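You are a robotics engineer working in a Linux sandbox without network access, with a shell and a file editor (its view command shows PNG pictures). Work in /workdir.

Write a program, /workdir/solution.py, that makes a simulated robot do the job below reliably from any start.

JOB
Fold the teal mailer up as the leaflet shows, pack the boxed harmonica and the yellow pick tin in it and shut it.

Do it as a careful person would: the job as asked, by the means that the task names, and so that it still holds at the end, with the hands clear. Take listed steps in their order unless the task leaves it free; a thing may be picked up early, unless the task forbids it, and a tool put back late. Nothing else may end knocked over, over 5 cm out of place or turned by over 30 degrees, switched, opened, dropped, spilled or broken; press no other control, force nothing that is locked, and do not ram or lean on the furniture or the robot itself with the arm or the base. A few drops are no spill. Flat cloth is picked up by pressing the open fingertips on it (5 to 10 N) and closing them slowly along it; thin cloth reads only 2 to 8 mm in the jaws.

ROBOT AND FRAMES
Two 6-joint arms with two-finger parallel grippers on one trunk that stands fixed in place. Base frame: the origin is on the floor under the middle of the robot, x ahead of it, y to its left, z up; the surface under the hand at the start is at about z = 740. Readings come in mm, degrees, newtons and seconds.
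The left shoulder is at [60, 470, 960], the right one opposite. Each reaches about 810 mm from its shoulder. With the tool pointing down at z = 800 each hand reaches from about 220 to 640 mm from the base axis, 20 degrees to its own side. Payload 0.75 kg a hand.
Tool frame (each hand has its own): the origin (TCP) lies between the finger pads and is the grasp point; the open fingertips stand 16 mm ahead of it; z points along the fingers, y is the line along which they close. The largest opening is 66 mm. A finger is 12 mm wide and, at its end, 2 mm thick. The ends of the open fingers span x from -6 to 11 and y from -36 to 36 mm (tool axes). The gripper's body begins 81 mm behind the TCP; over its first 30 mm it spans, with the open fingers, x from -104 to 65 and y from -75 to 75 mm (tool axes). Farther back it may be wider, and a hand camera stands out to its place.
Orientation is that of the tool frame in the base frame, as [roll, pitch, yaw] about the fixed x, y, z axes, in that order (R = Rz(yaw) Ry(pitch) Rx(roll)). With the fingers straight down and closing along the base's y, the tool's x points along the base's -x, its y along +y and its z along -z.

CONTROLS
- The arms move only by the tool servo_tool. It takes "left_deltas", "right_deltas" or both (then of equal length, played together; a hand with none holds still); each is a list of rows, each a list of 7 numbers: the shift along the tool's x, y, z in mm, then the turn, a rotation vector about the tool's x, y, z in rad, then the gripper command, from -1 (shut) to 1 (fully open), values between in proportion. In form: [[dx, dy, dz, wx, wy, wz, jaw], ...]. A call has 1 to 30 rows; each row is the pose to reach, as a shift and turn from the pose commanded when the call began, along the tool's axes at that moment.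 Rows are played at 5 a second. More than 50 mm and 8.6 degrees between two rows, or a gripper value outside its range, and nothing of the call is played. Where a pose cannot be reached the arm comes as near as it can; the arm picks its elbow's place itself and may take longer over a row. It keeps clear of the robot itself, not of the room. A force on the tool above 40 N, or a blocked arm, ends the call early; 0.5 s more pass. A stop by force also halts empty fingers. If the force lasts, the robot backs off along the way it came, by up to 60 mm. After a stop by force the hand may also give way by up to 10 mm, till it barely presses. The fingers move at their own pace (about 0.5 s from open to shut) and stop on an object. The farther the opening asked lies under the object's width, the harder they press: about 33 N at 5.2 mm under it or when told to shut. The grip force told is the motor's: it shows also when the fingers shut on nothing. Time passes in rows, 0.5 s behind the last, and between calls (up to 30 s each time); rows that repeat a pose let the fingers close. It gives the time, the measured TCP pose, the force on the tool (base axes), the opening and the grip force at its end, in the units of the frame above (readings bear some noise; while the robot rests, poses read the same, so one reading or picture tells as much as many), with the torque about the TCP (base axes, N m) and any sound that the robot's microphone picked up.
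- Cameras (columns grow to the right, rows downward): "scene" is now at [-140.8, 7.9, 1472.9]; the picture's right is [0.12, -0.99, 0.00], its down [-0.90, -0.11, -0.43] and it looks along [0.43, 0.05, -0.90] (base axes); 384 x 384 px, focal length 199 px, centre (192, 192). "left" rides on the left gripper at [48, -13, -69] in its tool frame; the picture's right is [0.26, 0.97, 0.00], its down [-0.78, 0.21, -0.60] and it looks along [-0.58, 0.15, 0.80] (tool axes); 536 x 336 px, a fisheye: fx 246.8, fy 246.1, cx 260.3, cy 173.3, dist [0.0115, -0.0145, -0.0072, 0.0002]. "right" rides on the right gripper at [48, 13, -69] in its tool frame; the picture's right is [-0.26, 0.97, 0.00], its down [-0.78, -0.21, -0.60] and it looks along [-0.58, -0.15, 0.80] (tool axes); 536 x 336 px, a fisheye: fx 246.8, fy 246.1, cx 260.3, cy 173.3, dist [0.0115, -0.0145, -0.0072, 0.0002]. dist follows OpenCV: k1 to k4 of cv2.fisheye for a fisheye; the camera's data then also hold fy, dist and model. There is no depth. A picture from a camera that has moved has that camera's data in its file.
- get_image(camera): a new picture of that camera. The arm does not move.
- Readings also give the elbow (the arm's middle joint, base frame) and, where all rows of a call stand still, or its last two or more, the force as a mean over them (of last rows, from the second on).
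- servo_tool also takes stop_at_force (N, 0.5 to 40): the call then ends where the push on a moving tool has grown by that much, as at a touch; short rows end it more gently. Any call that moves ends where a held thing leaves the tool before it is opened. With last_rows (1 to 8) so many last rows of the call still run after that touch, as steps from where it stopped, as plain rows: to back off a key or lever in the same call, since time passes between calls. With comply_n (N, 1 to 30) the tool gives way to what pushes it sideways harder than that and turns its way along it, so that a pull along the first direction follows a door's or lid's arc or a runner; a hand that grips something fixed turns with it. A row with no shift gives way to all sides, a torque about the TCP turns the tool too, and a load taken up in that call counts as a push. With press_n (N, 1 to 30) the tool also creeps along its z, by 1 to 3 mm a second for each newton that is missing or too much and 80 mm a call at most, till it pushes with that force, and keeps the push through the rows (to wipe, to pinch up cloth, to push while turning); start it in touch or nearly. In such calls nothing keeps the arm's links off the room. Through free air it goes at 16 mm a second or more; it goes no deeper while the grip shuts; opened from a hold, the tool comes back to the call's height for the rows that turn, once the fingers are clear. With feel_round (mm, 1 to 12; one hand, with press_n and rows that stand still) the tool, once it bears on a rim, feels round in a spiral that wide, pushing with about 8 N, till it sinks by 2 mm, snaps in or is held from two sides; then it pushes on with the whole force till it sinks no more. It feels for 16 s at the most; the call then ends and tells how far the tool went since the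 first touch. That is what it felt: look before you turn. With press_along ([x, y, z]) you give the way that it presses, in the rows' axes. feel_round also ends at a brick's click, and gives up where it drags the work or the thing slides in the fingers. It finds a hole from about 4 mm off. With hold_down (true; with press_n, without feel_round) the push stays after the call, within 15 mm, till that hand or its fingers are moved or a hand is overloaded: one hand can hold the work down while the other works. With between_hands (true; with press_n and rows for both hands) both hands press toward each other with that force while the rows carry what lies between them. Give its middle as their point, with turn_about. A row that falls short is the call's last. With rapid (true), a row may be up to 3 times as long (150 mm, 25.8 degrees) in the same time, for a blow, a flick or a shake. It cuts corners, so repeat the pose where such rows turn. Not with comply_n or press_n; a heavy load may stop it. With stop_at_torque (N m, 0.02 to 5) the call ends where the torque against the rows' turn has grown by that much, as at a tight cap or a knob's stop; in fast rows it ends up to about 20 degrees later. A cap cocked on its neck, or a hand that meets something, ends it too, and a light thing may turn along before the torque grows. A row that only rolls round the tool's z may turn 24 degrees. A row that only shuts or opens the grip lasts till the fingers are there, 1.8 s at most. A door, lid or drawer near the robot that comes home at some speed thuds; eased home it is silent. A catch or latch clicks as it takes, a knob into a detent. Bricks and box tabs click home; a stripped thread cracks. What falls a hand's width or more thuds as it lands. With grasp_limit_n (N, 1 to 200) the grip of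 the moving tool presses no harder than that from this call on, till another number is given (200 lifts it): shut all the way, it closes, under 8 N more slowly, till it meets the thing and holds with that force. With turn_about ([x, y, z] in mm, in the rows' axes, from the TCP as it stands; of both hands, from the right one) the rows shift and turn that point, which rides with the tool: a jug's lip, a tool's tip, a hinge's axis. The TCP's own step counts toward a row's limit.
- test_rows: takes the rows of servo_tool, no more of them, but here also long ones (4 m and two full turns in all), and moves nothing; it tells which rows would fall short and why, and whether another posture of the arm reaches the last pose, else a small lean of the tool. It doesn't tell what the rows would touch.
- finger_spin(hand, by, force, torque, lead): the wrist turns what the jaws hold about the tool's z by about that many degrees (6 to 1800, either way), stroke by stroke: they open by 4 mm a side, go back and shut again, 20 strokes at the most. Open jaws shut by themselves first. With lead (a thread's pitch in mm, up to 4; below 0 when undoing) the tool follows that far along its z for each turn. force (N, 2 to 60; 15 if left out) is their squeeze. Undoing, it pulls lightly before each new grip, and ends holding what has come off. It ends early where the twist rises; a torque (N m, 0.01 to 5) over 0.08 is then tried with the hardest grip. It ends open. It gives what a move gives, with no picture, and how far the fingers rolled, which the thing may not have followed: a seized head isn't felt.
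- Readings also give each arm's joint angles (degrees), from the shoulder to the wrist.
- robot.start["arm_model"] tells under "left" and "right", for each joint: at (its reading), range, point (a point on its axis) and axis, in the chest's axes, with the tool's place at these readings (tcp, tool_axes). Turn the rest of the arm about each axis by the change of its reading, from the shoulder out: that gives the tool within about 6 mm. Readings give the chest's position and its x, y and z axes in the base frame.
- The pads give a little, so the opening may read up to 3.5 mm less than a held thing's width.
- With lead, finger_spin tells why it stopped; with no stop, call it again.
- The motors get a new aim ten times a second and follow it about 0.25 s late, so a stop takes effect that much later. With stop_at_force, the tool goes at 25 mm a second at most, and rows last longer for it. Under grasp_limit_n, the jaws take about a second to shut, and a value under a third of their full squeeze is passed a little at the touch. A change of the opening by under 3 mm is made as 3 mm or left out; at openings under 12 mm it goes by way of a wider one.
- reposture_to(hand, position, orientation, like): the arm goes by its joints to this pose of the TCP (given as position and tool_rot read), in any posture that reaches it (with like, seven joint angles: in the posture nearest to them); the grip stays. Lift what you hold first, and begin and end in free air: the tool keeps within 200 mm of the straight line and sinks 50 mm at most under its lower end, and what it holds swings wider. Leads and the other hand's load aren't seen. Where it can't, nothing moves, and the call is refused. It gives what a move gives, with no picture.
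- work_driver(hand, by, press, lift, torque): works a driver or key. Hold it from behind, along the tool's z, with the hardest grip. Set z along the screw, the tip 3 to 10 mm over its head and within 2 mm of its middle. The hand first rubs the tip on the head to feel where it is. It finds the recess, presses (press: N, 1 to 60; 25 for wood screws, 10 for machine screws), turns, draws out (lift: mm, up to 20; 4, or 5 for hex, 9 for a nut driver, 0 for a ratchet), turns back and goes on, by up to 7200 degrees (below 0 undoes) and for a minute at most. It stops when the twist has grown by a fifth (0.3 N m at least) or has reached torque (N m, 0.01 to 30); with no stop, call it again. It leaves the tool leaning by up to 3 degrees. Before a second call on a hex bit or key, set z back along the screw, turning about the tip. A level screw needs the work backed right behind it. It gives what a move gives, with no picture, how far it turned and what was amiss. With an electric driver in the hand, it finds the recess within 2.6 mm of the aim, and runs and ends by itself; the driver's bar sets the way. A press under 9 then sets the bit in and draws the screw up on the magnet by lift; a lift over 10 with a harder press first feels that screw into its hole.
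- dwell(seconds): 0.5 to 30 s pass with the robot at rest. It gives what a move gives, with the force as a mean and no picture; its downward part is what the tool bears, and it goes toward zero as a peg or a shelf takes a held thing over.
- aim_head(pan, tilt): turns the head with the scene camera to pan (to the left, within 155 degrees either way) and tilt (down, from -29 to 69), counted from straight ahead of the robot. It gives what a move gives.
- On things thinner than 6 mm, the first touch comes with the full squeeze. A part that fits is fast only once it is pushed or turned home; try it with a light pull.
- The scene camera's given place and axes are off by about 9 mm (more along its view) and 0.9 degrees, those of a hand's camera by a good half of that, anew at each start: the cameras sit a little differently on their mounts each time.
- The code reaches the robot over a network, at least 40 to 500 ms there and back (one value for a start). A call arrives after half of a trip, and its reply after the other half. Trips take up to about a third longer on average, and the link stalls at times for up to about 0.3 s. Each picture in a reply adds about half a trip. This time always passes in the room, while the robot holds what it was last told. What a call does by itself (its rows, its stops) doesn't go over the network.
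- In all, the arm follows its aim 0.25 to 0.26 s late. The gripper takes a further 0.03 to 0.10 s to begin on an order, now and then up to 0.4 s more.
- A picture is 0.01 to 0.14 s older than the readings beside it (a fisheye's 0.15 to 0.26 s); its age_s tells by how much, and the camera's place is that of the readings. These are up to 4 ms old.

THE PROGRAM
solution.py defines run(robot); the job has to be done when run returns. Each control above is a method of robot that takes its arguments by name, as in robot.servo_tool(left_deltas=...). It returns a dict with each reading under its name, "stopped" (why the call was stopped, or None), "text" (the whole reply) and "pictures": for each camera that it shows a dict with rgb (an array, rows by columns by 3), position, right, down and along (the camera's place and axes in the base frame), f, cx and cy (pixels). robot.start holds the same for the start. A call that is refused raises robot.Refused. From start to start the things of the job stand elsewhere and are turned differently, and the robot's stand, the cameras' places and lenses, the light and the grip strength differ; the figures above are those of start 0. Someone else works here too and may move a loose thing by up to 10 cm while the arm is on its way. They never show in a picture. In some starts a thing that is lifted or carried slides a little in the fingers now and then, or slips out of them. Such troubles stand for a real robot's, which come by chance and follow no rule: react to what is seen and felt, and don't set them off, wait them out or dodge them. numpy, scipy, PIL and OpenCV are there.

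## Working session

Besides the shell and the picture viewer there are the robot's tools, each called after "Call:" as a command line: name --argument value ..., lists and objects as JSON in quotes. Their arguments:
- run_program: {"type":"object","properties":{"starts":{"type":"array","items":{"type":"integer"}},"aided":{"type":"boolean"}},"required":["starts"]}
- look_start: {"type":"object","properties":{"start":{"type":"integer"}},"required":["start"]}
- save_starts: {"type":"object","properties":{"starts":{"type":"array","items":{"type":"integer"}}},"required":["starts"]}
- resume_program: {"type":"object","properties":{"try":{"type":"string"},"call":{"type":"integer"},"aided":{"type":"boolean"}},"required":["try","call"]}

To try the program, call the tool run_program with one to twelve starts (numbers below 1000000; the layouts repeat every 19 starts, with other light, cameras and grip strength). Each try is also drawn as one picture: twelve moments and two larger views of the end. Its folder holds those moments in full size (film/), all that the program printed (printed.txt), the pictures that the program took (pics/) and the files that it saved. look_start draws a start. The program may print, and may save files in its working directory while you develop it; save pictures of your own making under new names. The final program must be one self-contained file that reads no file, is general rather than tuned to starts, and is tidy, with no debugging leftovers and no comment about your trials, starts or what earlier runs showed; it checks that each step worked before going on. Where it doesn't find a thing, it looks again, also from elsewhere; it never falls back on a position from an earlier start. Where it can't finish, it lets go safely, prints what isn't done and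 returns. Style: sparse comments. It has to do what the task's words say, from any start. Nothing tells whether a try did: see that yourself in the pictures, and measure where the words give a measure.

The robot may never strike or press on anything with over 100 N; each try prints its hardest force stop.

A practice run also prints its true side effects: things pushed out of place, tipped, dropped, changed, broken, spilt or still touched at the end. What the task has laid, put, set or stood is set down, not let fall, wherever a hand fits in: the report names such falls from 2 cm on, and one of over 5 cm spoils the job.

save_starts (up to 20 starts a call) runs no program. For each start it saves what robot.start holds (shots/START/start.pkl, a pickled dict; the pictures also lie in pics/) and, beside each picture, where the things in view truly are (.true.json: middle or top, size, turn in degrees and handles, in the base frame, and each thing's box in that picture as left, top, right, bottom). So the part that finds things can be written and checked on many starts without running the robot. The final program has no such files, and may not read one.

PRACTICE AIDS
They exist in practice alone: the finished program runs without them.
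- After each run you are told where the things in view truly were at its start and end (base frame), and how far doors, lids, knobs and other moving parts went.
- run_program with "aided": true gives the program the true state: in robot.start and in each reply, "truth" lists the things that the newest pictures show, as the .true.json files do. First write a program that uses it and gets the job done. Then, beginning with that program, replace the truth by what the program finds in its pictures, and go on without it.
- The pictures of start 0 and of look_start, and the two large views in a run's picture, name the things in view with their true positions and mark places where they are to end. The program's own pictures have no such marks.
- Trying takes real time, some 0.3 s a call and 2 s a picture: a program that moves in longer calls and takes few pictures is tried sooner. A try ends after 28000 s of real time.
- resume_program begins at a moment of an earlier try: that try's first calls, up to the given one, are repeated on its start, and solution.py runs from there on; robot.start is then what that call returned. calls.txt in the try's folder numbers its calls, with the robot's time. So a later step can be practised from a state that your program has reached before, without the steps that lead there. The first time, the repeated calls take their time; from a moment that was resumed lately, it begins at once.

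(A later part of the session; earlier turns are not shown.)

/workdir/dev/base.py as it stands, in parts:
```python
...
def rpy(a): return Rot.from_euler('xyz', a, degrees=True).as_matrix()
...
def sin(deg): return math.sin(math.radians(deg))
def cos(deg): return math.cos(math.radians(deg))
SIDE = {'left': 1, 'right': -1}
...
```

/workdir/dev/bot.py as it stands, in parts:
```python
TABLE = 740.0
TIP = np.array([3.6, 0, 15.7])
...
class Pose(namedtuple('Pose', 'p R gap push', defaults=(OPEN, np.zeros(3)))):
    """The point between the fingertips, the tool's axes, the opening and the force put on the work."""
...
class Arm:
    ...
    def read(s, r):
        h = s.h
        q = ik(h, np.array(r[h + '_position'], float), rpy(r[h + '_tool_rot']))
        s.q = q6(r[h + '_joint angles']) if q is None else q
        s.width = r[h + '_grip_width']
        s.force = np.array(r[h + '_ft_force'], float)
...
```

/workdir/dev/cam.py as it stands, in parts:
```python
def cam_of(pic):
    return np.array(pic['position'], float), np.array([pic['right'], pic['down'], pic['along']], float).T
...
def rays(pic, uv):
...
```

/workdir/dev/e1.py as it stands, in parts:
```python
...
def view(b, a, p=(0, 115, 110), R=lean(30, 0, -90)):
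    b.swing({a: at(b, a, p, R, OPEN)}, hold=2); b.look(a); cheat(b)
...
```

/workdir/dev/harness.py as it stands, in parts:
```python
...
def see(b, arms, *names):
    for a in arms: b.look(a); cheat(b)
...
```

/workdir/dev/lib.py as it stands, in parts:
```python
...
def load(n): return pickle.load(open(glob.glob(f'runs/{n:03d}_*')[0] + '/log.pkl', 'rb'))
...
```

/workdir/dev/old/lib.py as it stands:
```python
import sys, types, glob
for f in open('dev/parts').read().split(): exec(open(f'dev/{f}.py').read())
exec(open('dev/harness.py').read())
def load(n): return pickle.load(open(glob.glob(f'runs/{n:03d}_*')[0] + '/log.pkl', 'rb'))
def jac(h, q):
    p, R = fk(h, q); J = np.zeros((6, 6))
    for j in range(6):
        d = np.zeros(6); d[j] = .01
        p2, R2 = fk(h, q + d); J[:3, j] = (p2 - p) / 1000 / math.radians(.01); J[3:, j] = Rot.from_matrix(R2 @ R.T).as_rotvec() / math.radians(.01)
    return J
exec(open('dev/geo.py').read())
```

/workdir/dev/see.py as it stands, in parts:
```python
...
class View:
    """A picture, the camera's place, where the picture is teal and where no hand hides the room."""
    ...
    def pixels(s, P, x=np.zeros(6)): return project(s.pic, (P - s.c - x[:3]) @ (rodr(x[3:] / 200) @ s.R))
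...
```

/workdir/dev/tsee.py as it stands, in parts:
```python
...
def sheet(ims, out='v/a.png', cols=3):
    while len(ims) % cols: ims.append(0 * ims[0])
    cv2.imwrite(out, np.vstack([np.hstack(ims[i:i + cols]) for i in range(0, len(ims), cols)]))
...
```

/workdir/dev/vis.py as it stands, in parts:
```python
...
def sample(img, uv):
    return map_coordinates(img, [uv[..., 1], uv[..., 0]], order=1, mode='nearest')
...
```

View /workdir/v/b.png

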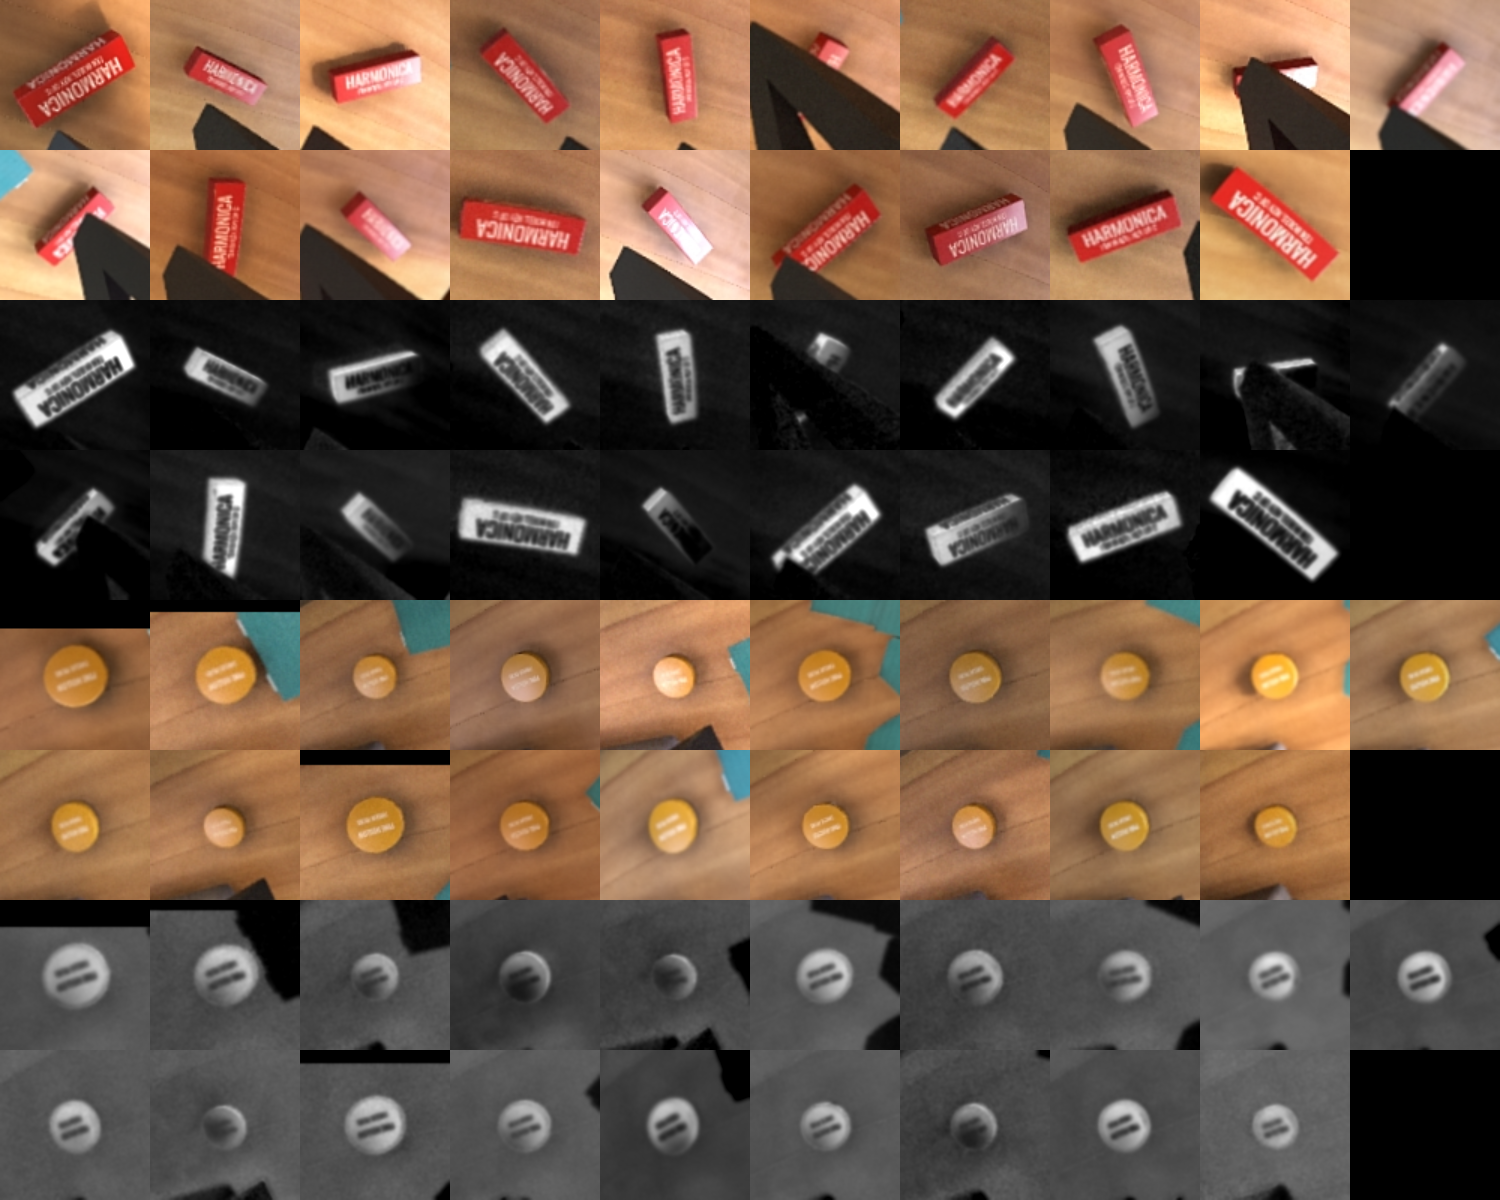

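```bash
cd /workdir; cat >> dev/see.py <<'E'

def oblong(length, width):
    sides = [(x, width / 2, 0, 1) for x in np.linspace(-.42, .42, 7) * length] + [(length / 2, y, 1, 0) for y in np.linspace(-.3, .3, 4) * width]
    return np.r_[sides, -np.array(sides)]
def disc(radius): return np.array([[radius * cos(t), radius * sin(t), cos(t), sin(t)] for t in range(0, 360, 18)])
# The rim's points with their normals, the height, the width in the jaws, and how far the hue is from the table's.
Thing = namedtuple('Thing', 'name rim height width hue')
HARMONICA, TIN = Thing('harmonica', oblong(108, 34), 21, 34, -.25), Thing('pick tin', disc(25), 16, 50, .1)
def hues(view):
    r, g, b = view.rgb.transpose(2, 0, 1)
    warm, hue = r - b > .04 * (r + g + b + 30), (g - b) / np.maximum(r - b, 1)
    return np.where(warm & (hue < 1), hue, np.median(hue[warm]))
def locate(thing, views, low, high, floor=TABLE):
    """Where between the corners low and high the thing's outline stands out best: score and (x, y, yaw)."""
    hue = [hues(v) for v in views]
    def best(xs, ys, yaws, inset):
        grid = np.stack(np.meshgrid(xs, ys, yaws if thing is HARMONICA else [0]), -1).reshape(-1, 3)
        turn = Rot.from_euler('z', grid[:, 2:], degrees=True).as_matrix()[:, :, :2].transpose(0, 2, 1)
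        P, n = thing.rim[:, :2] @ turn + grid[:, None] * [1, 1, 0], thing.rim[:, 2:] @ turn
        total, weight = 0, 0
        for v, image in zip(views, hue):
            P[..., 2] = floor + thing.height * (((v.c - P) * n).sum(2) < 0)
            inner, outer = v.pixels(P - inset * n), v.pixels(P + inset * n)
            known = sample(v.known, inner) * sample(v.known, outer)
            total = total + (known * np.clip((sample(image, inner) - sample(image, outer)) / thing.hue, -1, 1.5)).mean(1)
            weight = weight + known.mean(1)
        score = total / np.maximum(weight, .7 * len(views))
        return score.max(), np.average(grid, 0, np.exp((score - score.max()) * (100 if inset < 4 else 1e4)))
    score, at = best(np.arange(low[0], high[0], 6), np.arange(low[1], high[1], 6), np.arange(0, 180, 15), 7)
    for step, inset in ((1.5, 3.5), (.7, 2)):
        if inset * views[0].pic['f'] < .9 * np.linalg.norm(views[0].c - [*at[:2], floor]): break
        score, at = best(*(at[:, None] + np.outer([1, 1, 1.6], np.arange(-5, 6) * step)), inset)
    return score, at
E
cat > /tmp/t2.py <<'E'
__name__='x'; exec(open('dev/tsee.py').read())
import json
for k in sorted(int(d) for d in __import__('os').listdir('shots')):
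    st=pickle.load(open(f'shots/{k}/start.pkl','rb')); out=[]
    d=json.load(open(f'shots/{k}/pics/000_scene.true.json')); d=d if isinstance(d,list) else d['things']
    hands=[Pose(np.array(st[h+'_position'])+rpy(st[h+'_tool_rot'])@TIP,rpy(st[h+'_tool_rot'])) for h in SIDE]
    for th,nm,h in ((HARMONICA,'boxed','left'),(TIN,'yellow','right')):
        t=[t for t in d if t['name'].startswith(nm)][0]; tr=np.array([*t['centre'][:2],t['yaw']])
        err=lambda a:(np.r_[(a-tr)[:2],(a[2]-tr[2]+90)%180-90 if th is HARMONICA else 0]).round().astype(int).tolist()
        pic=st['pictures']['scene']; v=View(pic,*cam_of(pic),hands); t0=time.time()
        s,a=locate(th,[v],(180,-560),(600,560)); t1=time.time()-t0
        s0,_=locate(th,[v],(180,-560),(600,tr[1]-90)) if th is HARMONICA else locate(th,[v],(180,tr[1]+60),(600,560))
        pic=st['pictures'][h]; v=View(pic,*cam_of(pic),hands)
        s2,a2=locate(th,[v],tr[:2]-110,tr[:2]+110)
        out.append(f'{s:.2f}/{s0:.2f} {err(a)} {t1:.1f}s | {s2:.2f} {err(a2)}   ')
    print(k,*out)
E
python3 /tmp/t2.py
```

```text
0 0.89/0.58 [5, 4, -8] 1.2s | 0.91 [14, 18, -1]    0.85/0.83 [-89, 512, 0] 0.1s | 0.78 [7, 9, 0]   
1 1.08/0.51 [19, 12, -6] 0.8s | 0.85 [2, -10, 1]    1.00/1.03 [223, -280, 0] 0.1s | 0.86 [-14, -6, 0]   
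2 0.86/0.55 [4, 8, -5] 0.9s | 0.66 [25, 11, -2]    0.85/0.75 [-45, -256, 0] 0.1s | 0.59 [-11, -10, 0]   
3 0.98/0.54 [-5, -10, -3] 0.9s | 0.72 [2, 17, -3]    1.03/0.90 [1, -10, 0] 0.1s | 0.69 [-2, -25, 0]   
4 0.85/0.80 [-7, 10, 0] 0.7s | 0.69 [-21, -31, -1]    1.22/1.20 [-113, 440, 0] 0.1s | 0.73 [-3, -13, 0]   
5 0.86/0.52 [-5, 17, 4] 0.8s | 0.29 [15, 11, 1]    0.96/0.86 [133, -280, 0] 0.1s | 0.88 [-3, -20, 0]   
6 0.97/0.44 [-10, -15, -9] 1.0s | 0.80 [-24, 17, 0]    0.96/0.61 [-5, -22, 0] 0.1s | 0.87 [-1, -6, 0]   
7 0.83/0.61 [4, 4, -3] 0.9s | 0.70 [0, -33, -2]    0.87/0.75 [109, -262, 0] 0.1s | 0.65 [-42, 9, 0]   
8 0.86/0.56 [31, 11, 4] 0.9s | 0.33 [-36, -27, 9]    0.91/0.67 [19, -10, 0] 0.1s | 1.02 [16, -35, 0]   
9 1.06/0.83 [7, -12, 1] 0.8s | 0.73 [-11, -31, -3]    1.35/0.58 [19, -16, 0] 0.1s | 1.16 [-22, -3, 0]   
10 0.92/0.42 [-34, 3, -9] 0.8s | 0.58 [6, 13, -3]    1.03/0.74 [-23, 8, 0] 0.1s | 0.87 [2, -4, 0]   
11 0.73/0.44 [11, -11, -6] 0.9s | 0.70 [6, 11, 0]    0.77/0.76 [-77, -280, 0] 0.1s | 0.43 [-16, -18, 0]   
12 0.90/0.50 [-14, 7, 8] 1.0s | 0.81 [-21, -10, 2]    0.86/0.68 [-5, 14, 0] 0.1s | 1.00 [-21, -13, 0]   
13 0.83/0.47 [11, -4, 6] 0.9s | 0.77 [6, -3, -1]    0.86/0.56 [7, -4, 0] 0.1s | 0.72 [0, -3, 0]   
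14 0.73/0.63 [1, -11, 6] 0.9s | 0.51 [39, -51, 83]    0.81/0.71 [-39, -280, 0] 0.1s | 1.13 [-4, -6, 0]   
15 0.85/0.48 [-10, -10, -1] 0.7s | 0.61 [6, 20, 1]    0.81/0.66 [-95, -274, 0] 0.1s | 0.80 [-7, 3, 0]   
16 0.77/0.62 [11, 2, 6] 0.8s | 0.94 [-14, 1, 4]    0.93/0.79 [213, -280, 0] 0.1s | 0.76 [-21, 0, 0]   
17 1.04/0.49 [18, 3, 7] 0.9s | 0.86 [2, -14, 0]    1.15/0.64 [25, 14, 0] 0.1s | 1.07 [6, 3, 0]   
18 0.85/0.63 [25, 11, 10] 0.9s | 1.27 [4, 5, 1]    1.09/1.08 [187, 284, 0] 0.1s | 0.81 [-19, -13, 0]   
```

```bash
cd /workdir; python3 - <<'E'
s=open('/workdir/dev/see.py').read()
i=s.index("def hues(view)")
s=s[:i]+'''def likeness(thing, view):
    """Per pixel: about 1 for the thing's hue and 0 for the table's, and whether the colour is warm at all."""
    r, g, b = view.rgb.transpose(2, 0, 1)
    hue = (g - b) / np.maximum(r - b, 1)
    warm = (r - b > .04 * (r + g + b + 30)) & (hue < 1)
    ground = view.c + rays(view.pic, np.mgrid[:r.shape[1], :r.shape[0]].T) @ view.R.T * 300
    wood = np.median(hue[warm & (view.known > 0) & (ground[..., 2] < view.c[2] - 200)])
    return np.where(warm, np.clip((hue - wood) / thing.hue, -2, 1.5), 0), 1.0 * warm
def locate(thing, views, low, high, floor=TABLE):
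    """Where between the corners low and high the thing's outline stands out best: score and (x, y, yaw)."""
    images = [likeness(thing, v) for v in views]
    def best(xs, ys, yaws, inset):
        grid = np.stack(np.meshgrid(xs, ys, yaws if thing is HARMONICA else [0]), -1).reshape(-1, 3)
        turn = Rot.from_euler('z', grid[:, 2:], degrees=True).as_matrix()[:, :, :2].transpose(0, 2, 1)
        P, n = thing.rim[:, :2] @ turn + grid[:, None] * [1, 1, 0], thing.rim[:, 2:] @ turn
        total, weight = 0, 0
        for v, (like, warm) in zip(views, images):
            P[..., 2] = floor + thing.height * (((v.c - P) * n).sum(2) < 0)
            inner, outer = v.pixels(P - inset * n), v.pixels(P + inset * n)
            known, inside, outside = sample(v.known, inner) * sample(v.known, outer), sample(like, inner), sample(like, outer)
            total = total + (known * (np.minimum(inside, 1) - abs(outside) + .3 * (sample(warm, inner) - 1))).mean(1)
            weight = weight + known.mean(1)
        score = total / np.maximum(weight, .7 * len(views))
        return score.max(), np.average(grid, 0, np.exp((score - score.max()) * (100 if inset < 4 else 1e4)))
    score, at = best(np.arange(low[0], high[0], 6), np.arange(low[1], high[1], 6), np.arange(0, 180, 15), 7)
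    for step, inset in ((1.5, 3.5), (.7, 2.5)):
        at = best(*(at[:, None] + np.outer([1, 1, 1.6], np.arange(-5, 6) * step)), inset)[1]
    return best(*at[:, None], 5)[0], at
'''
open('/workdir/dev/see.py','w').write(s)
s=open('/tmp/t2.py').read()
s=s.replace("s2,a2=locate(th,[v],tr[:2]-110,tr[:2]+110)","s2,a2=locate(th,[v],(180,-560),(600,560)); s3=max(locate(th,[v],(180,-560),(600,tr[1]-100))[0],locate(th,[v],(180,tr[1]+90),(600,560))[0])").replace("{s2:.2f} ","{s2:.2f}/{s3:.2f} ").replace(" {t1:.1f}s","")
open('/tmp/t2.py','w').write(s)
E
python3 /tmp/t2.py
```

```text
0 0.34/0.34 [134, -844, 16] | 0.90/0.44 [14, 18, -1]    0.21/0.21 [-13, 456, 0] | 0.84/0.24 [7, 10, 0]   
1 0.75/0.28 [16, 12, 0] | 0.74/0.30 [0, -9, 1]    0.49/0.49 [-85, 81, 0] | 0.62/0.26 [-14, -5, 0]   
2 0.37/0.37 [98, -656, 55] | 0.56/0.50 [35, -5, -1]    0.34/0.34 [23, 106, 0] | 0.31/0.30 [-36, 628, 0]   
3 0.75/0.23 [-4, -10, 2] | 0.73/0.17 [1, 15, -4]    0.62/0.49 [2, -10, 0] | 0.28/0.28 [183, 191, 0]   
4 0.41/0.41 [131, -731, -28] | 0.77/0.22 [-27, -35, -1]    0.40/0.40 [225, 240, 0] | 0.15/0.28 [-2, -15, 0]   
5 0.65/0.34 [-5, 14, 0] | 0.46/0.46 [26, -672, 89]    0.50/0.41 [13, 15, 0] | 0.79/0.43 [-3, -19, 0]   
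6 0.74/0.27 [-10, -16, -2] | 0.87/0.51 [-26, 17, -1]    0.48/0.36 [-6, -23, 0] | 0.26/0.27 [-1, -5, 0]   
7 0.64/0.34 [4, 6, 1] | 0.71/0.11 [-1, -33, -2]    0.42/0.34 [3, 14, 0] | 0.60/0.32 [-42, 10, 0]   
8 0.64/0.41 [31, 14, -1] | 0.47/0.47 [-2, -731, 68]    0.45/0.45 [85, 369, 0] | 0.77/0.27 [17, -34, 0]   
9 0.51/0.46 [5, -9, -1] | 0.37/0.24 [-17, -26, -3]    0.51/0.21 [23, -13, 0] | 0.71/0.16 [-21, -2, 0]   
10 0.68/0.35 [-34, 2, -1] | 0.53/0.31 [6, 13, -2]    0.42/0.39 [-22, 12, 0] | 0.46/0.23 [2, -4, 0]   
11 0.56/0.19 [12, -11, -2] | 0.83/0.46 [4, 11, 0]    0.40/0.39 [-29, 505, 0] | 0.41/0.41 [193, 295, 0]   
12 0.65/0.34 [-15, 2, 3] | 0.75/0.27 [-19, -7, 3]    0.37/0.41 [-4, 13, 0] | 0.70/0.26 [-21, -12, 0]   
13 0.62/0.34 [10, -6, -1] | 0.85/0.24 [6, -3, -1]    0.60/0.28 [9, -3, 0] | 0.18/0.20 [136, 384, 0]   
14 0.52/0.44 [-2, -10, 1] | 0.39/0.28 [54, -2, -6]    0.47/0.38 [1, -11, 0] | 0.47/0.27 [-5, -5, 0]   
15 0.64/0.36 [-12, -12, -2] | 0.76/0.13 [5, 22, 0]    0.39/0.40 [-3, -7, 0] | 0.54/0.20 [-7, 3, 0]   
16 0.63/0.35 [8, 1, -2] | 0.73/0.16 [-13, 3, 3]    0.39/0.39 [63, 469, 0] | 0.31/0.31 [155, 490, 0]   
17 0.68/0.37 [18, 4, 1] | 0.81/0.22 [3, -14, 0]    0.57/0.23 [30, 13, 0] | 0.51/0.16 [7, 4, 0]   
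18 0.42/0.27 [19, 6, 2] | 0.81/0.11 [4, 5, 1]    0.66/0.66 [161, 228, 0] | 0.61/0.39 [-18, -12, 0]   
```

```bash
cd /workdir; python3 - <<'E'
__name__='x'; exec(open('dev/tsee.py').read())
ims=[]
for k in (2,3,4,6,13,16):
    st=pickle.load(open(f'shots/{k}/start.pkl','rb'))
    hands=[Pose(np.array(st[h+'_position'])+rpy(st[h+'_tool_rot'])@TIP,rpy(st[h+'_tool_rot'])) for h in SIDE]
    pic=st['pictures']['right']; v=View(pic,*cam_of(pic),hands)
    like,warm=likeness(TIN,v)
    ims.append(np.vstack([pic['rgb'][:200,:,::-1],cv2.cvtColor(np.clip(100+like*70,0,255).astype(np.uint8),cv2.COLOR_GRAY2BGR)[:200]]))
sheet(ims)
E
```

```text
(no output)
```

View /workdir/v/a.png

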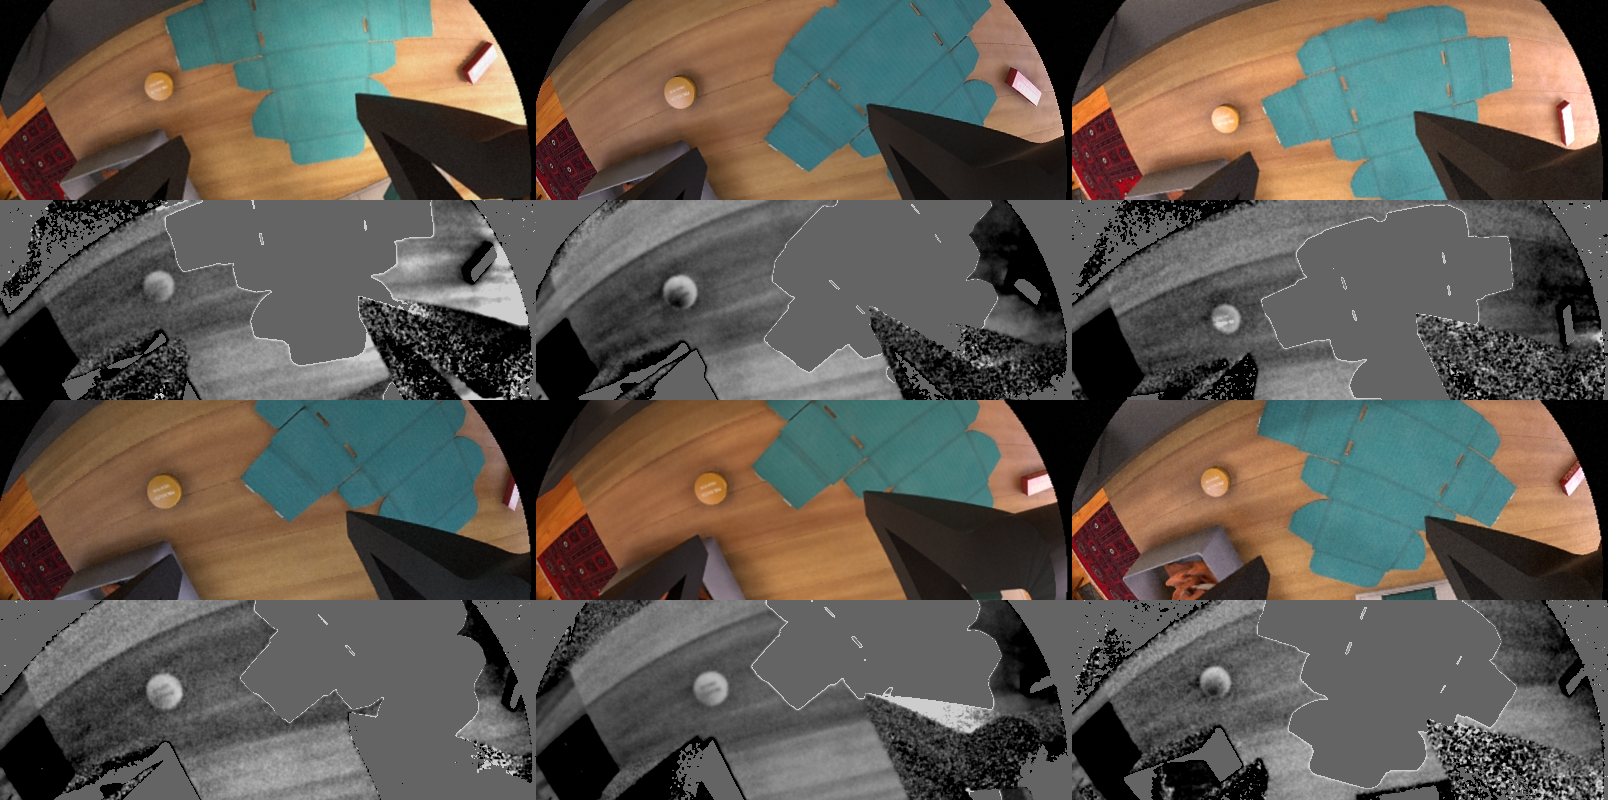

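```bash
cd /workdir; python3 - <<'E'
s=open('/workdir/dev/see.py').read()
i=s.index("# The rim's points"); j=s.index("def locate")
s=s[:i]+'''# The rim's points with their normals, height, width in the jaws, and how hue and brightness tell it from wood.
Thing = namedtuple('Thing', 'name rim height width tint')
HARMONICA, TIN = Thing('harmonica', oblong(108, 34), 21, 34, (-4, 0)), Thing('pick tin', disc(25), 16, 50, (8, 2))
def likeness(thing, view):
    """Per pixel, a value that is higher on the thing than round it, and whether the colour is warm."""
    r, g, b = view.rgb.transpose(2, 0, 1)
    hue = (g - b) / np.maximum(r - b, 1)
    warm = (r - b > .06 * (r + g + b + 30)) & (hue < .95)
    return thing.tint[0] * np.where(warm, np.maximum(hue, -.1), .45) + thing.tint[1] * np.log(r + 20), 1.0 * warm
'''+s[j:]
i=s.index("        total, weight = 0, 0"); j=s.index("        return score.max(), np.av")
s=s[:i]+'''        step, known = [], []
        for v, (like, warm) in zip(views, images):
            P[..., 2] = floor + thing.height * (((v.c - P) * n).sum(2) < 0)
            inner, outer = v.pixels(P - inset * n), v.pixels(P + inset * n)
            known.append(sample(v.known, inner) * sample(v.known, outer))
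            step.append(np.clip(sample(like, inner) - sample(like, outer), -1, 1) * sample(warm, inner))
        step, known = np.hstack(step), np.hstack(known)
        weight = np.maximum(known.sum(1), .8 * known.shape[1])
        mean = (known * step).sum(1) / weight
        score = mean - .5 * np.sqrt((known * (step - mean[:, None]) ** 2).sum(1) / weight)
'''+s[j:]
open('/workdir/dev/see.py','w').write(s)
s=open('/tmp/t2.py').read()
s=s.replace("(180,-560)","(185,-470)").replace("(600,560)","(560,520)").replace("(600,tr","(560,tr").replace("(180,tr","(185,tr")
s=s.replace("locate(th,[v],(185,tr[1]+90),(560,520))[0]","locate(th,[v],(185,min(tr[1]+90,510)),(560,520))[0]")
open('/tmp/t2.py','w').write(s)
E
python3 /tmp/t2.py
```

```text
0 0.68/0.14 [9, 4, -1] | 1.00/0.32 [14, 18, -1]    0.62/0.25 [12, 1, 0] | 1.00/0.03 [7, 9, 0]   
1 0.86/0.16 [18, 13, 0] | 0.87/0.09 [1, -9, 1]    0.71/0.55 [16, -1, 0] | 1.00/0.37 [-14, -6, 0]   
2 0.66/0.15 [6, 11, 0] | 0.56/0.27 [25, 12, -3]    0.72/0.27 [5, 5, 0] | 0.94/0.33 [-11, -9, 0]   
3 0.75/0.06 [-3, -9, 2] | 1.00/0.09 [2, 18, -3]    0.86/0.34 [4, -12, 0] | 0.74/0.13 [-2, -24, 0]   
4 0.62/0.16 [-9, 11, 0] | 0.84/0.15 [-20, -31, -1]    0.72/0.37 [-8, 15, 0] | 1.00/0.22 [-3, -13, 0]   
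5 0.67/0.10 [-2, 15, 0] | 0.25/0.17 [15, 8, -3]    0.55/0.26 [15, 13, 0] | 1.00/0.26 [-3, -20, 0]   
6 0.75/0.11 [-9, -16, -1] | 0.87/0.25 [-24, 17, 0]    0.83/0.17 [-5, -24, 0] | 1.00/0.17 [-1, -6, 0]   
7 0.61/0.16 [4, 6, 1] | 0.77/0.09 [-1, -33, -3]    0.58/0.22 [5, 10, 0] | 0.96/0.10 [-42, 10, 0]   
8 0.62/0.10 [32, 14, 0] | 0.19/0.20 [-26, -24, 16]    0.64/0.23 [20, -12, 0] | 1.00/0.36 [17, -33, 0]   
9 0.76/0.17 [6, -9, -1] | 0.53/0.10 [-12, -29, -2]    0.94/0.19 [24, -15, 0] | 1.00/0.21 [-22, -3, 0]   
10 0.66/0.11 [-33, 2, -2] | 0.64/0.20 [6, 13, -3]    0.78/0.32 [-22, 9, 0] | 1.00/0.26 [1, -3, 0]   
11 0.54/0.12 [13, -11, -1] | 0.96/0.23 [6, 11, 0]    0.66/0.16 [20, -16, 0] | 0.77/0.27 [-15, -19, 0]   
12 0.68/0.20 [-13, 5, 2] | 0.81/0.10 [-20, -6, 4]    0.64/0.26 [-2, 11, 0] | 1.00/0.54 [-21, -13, 0]   
13 0.60/0.18 [11, -5, 0] | 1.00/0.07 [7, -3, -1]    0.65/0.16 [11, -4, 0] | 1.00/0.40 [0, -2, 0]   
14 0.53/0.15 [-1, -10, 1] | 0.27/0.05 [29, -2, -16]    0.65/0.16 [1, -14, 0] | 1.00/0.33 [-5, -6, 0]   
15 0.59/0.10 [-11, -12, -2] | 0.68/0.05 [5, 20, 0]    0.54/0.29 [-3, -10, 0] | 1.00/0.23 [-7, 4, 0]   
16 0.57/0.12 [8, 1, -2] | 0.64/0.05 [-14, 2, 3]    0.74/0.28 [6, -6, 0] | 0.78/0.08 [-22, 0, 0]   
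17 0.80/0.09 [20, 5, 1] | 1.00/0.08 [2, -15, 0]    0.82/0.20 [29, 12, 0] | 1.00/0.32 [6, 4, 0]   
18 0.61/0.10 [27, 9, 1] | 1.00/0.07 [4, 5, 1]    0.69/0.40 [27, -7, 0] | 1.00/0.29 [-19, -12, 0]   
```

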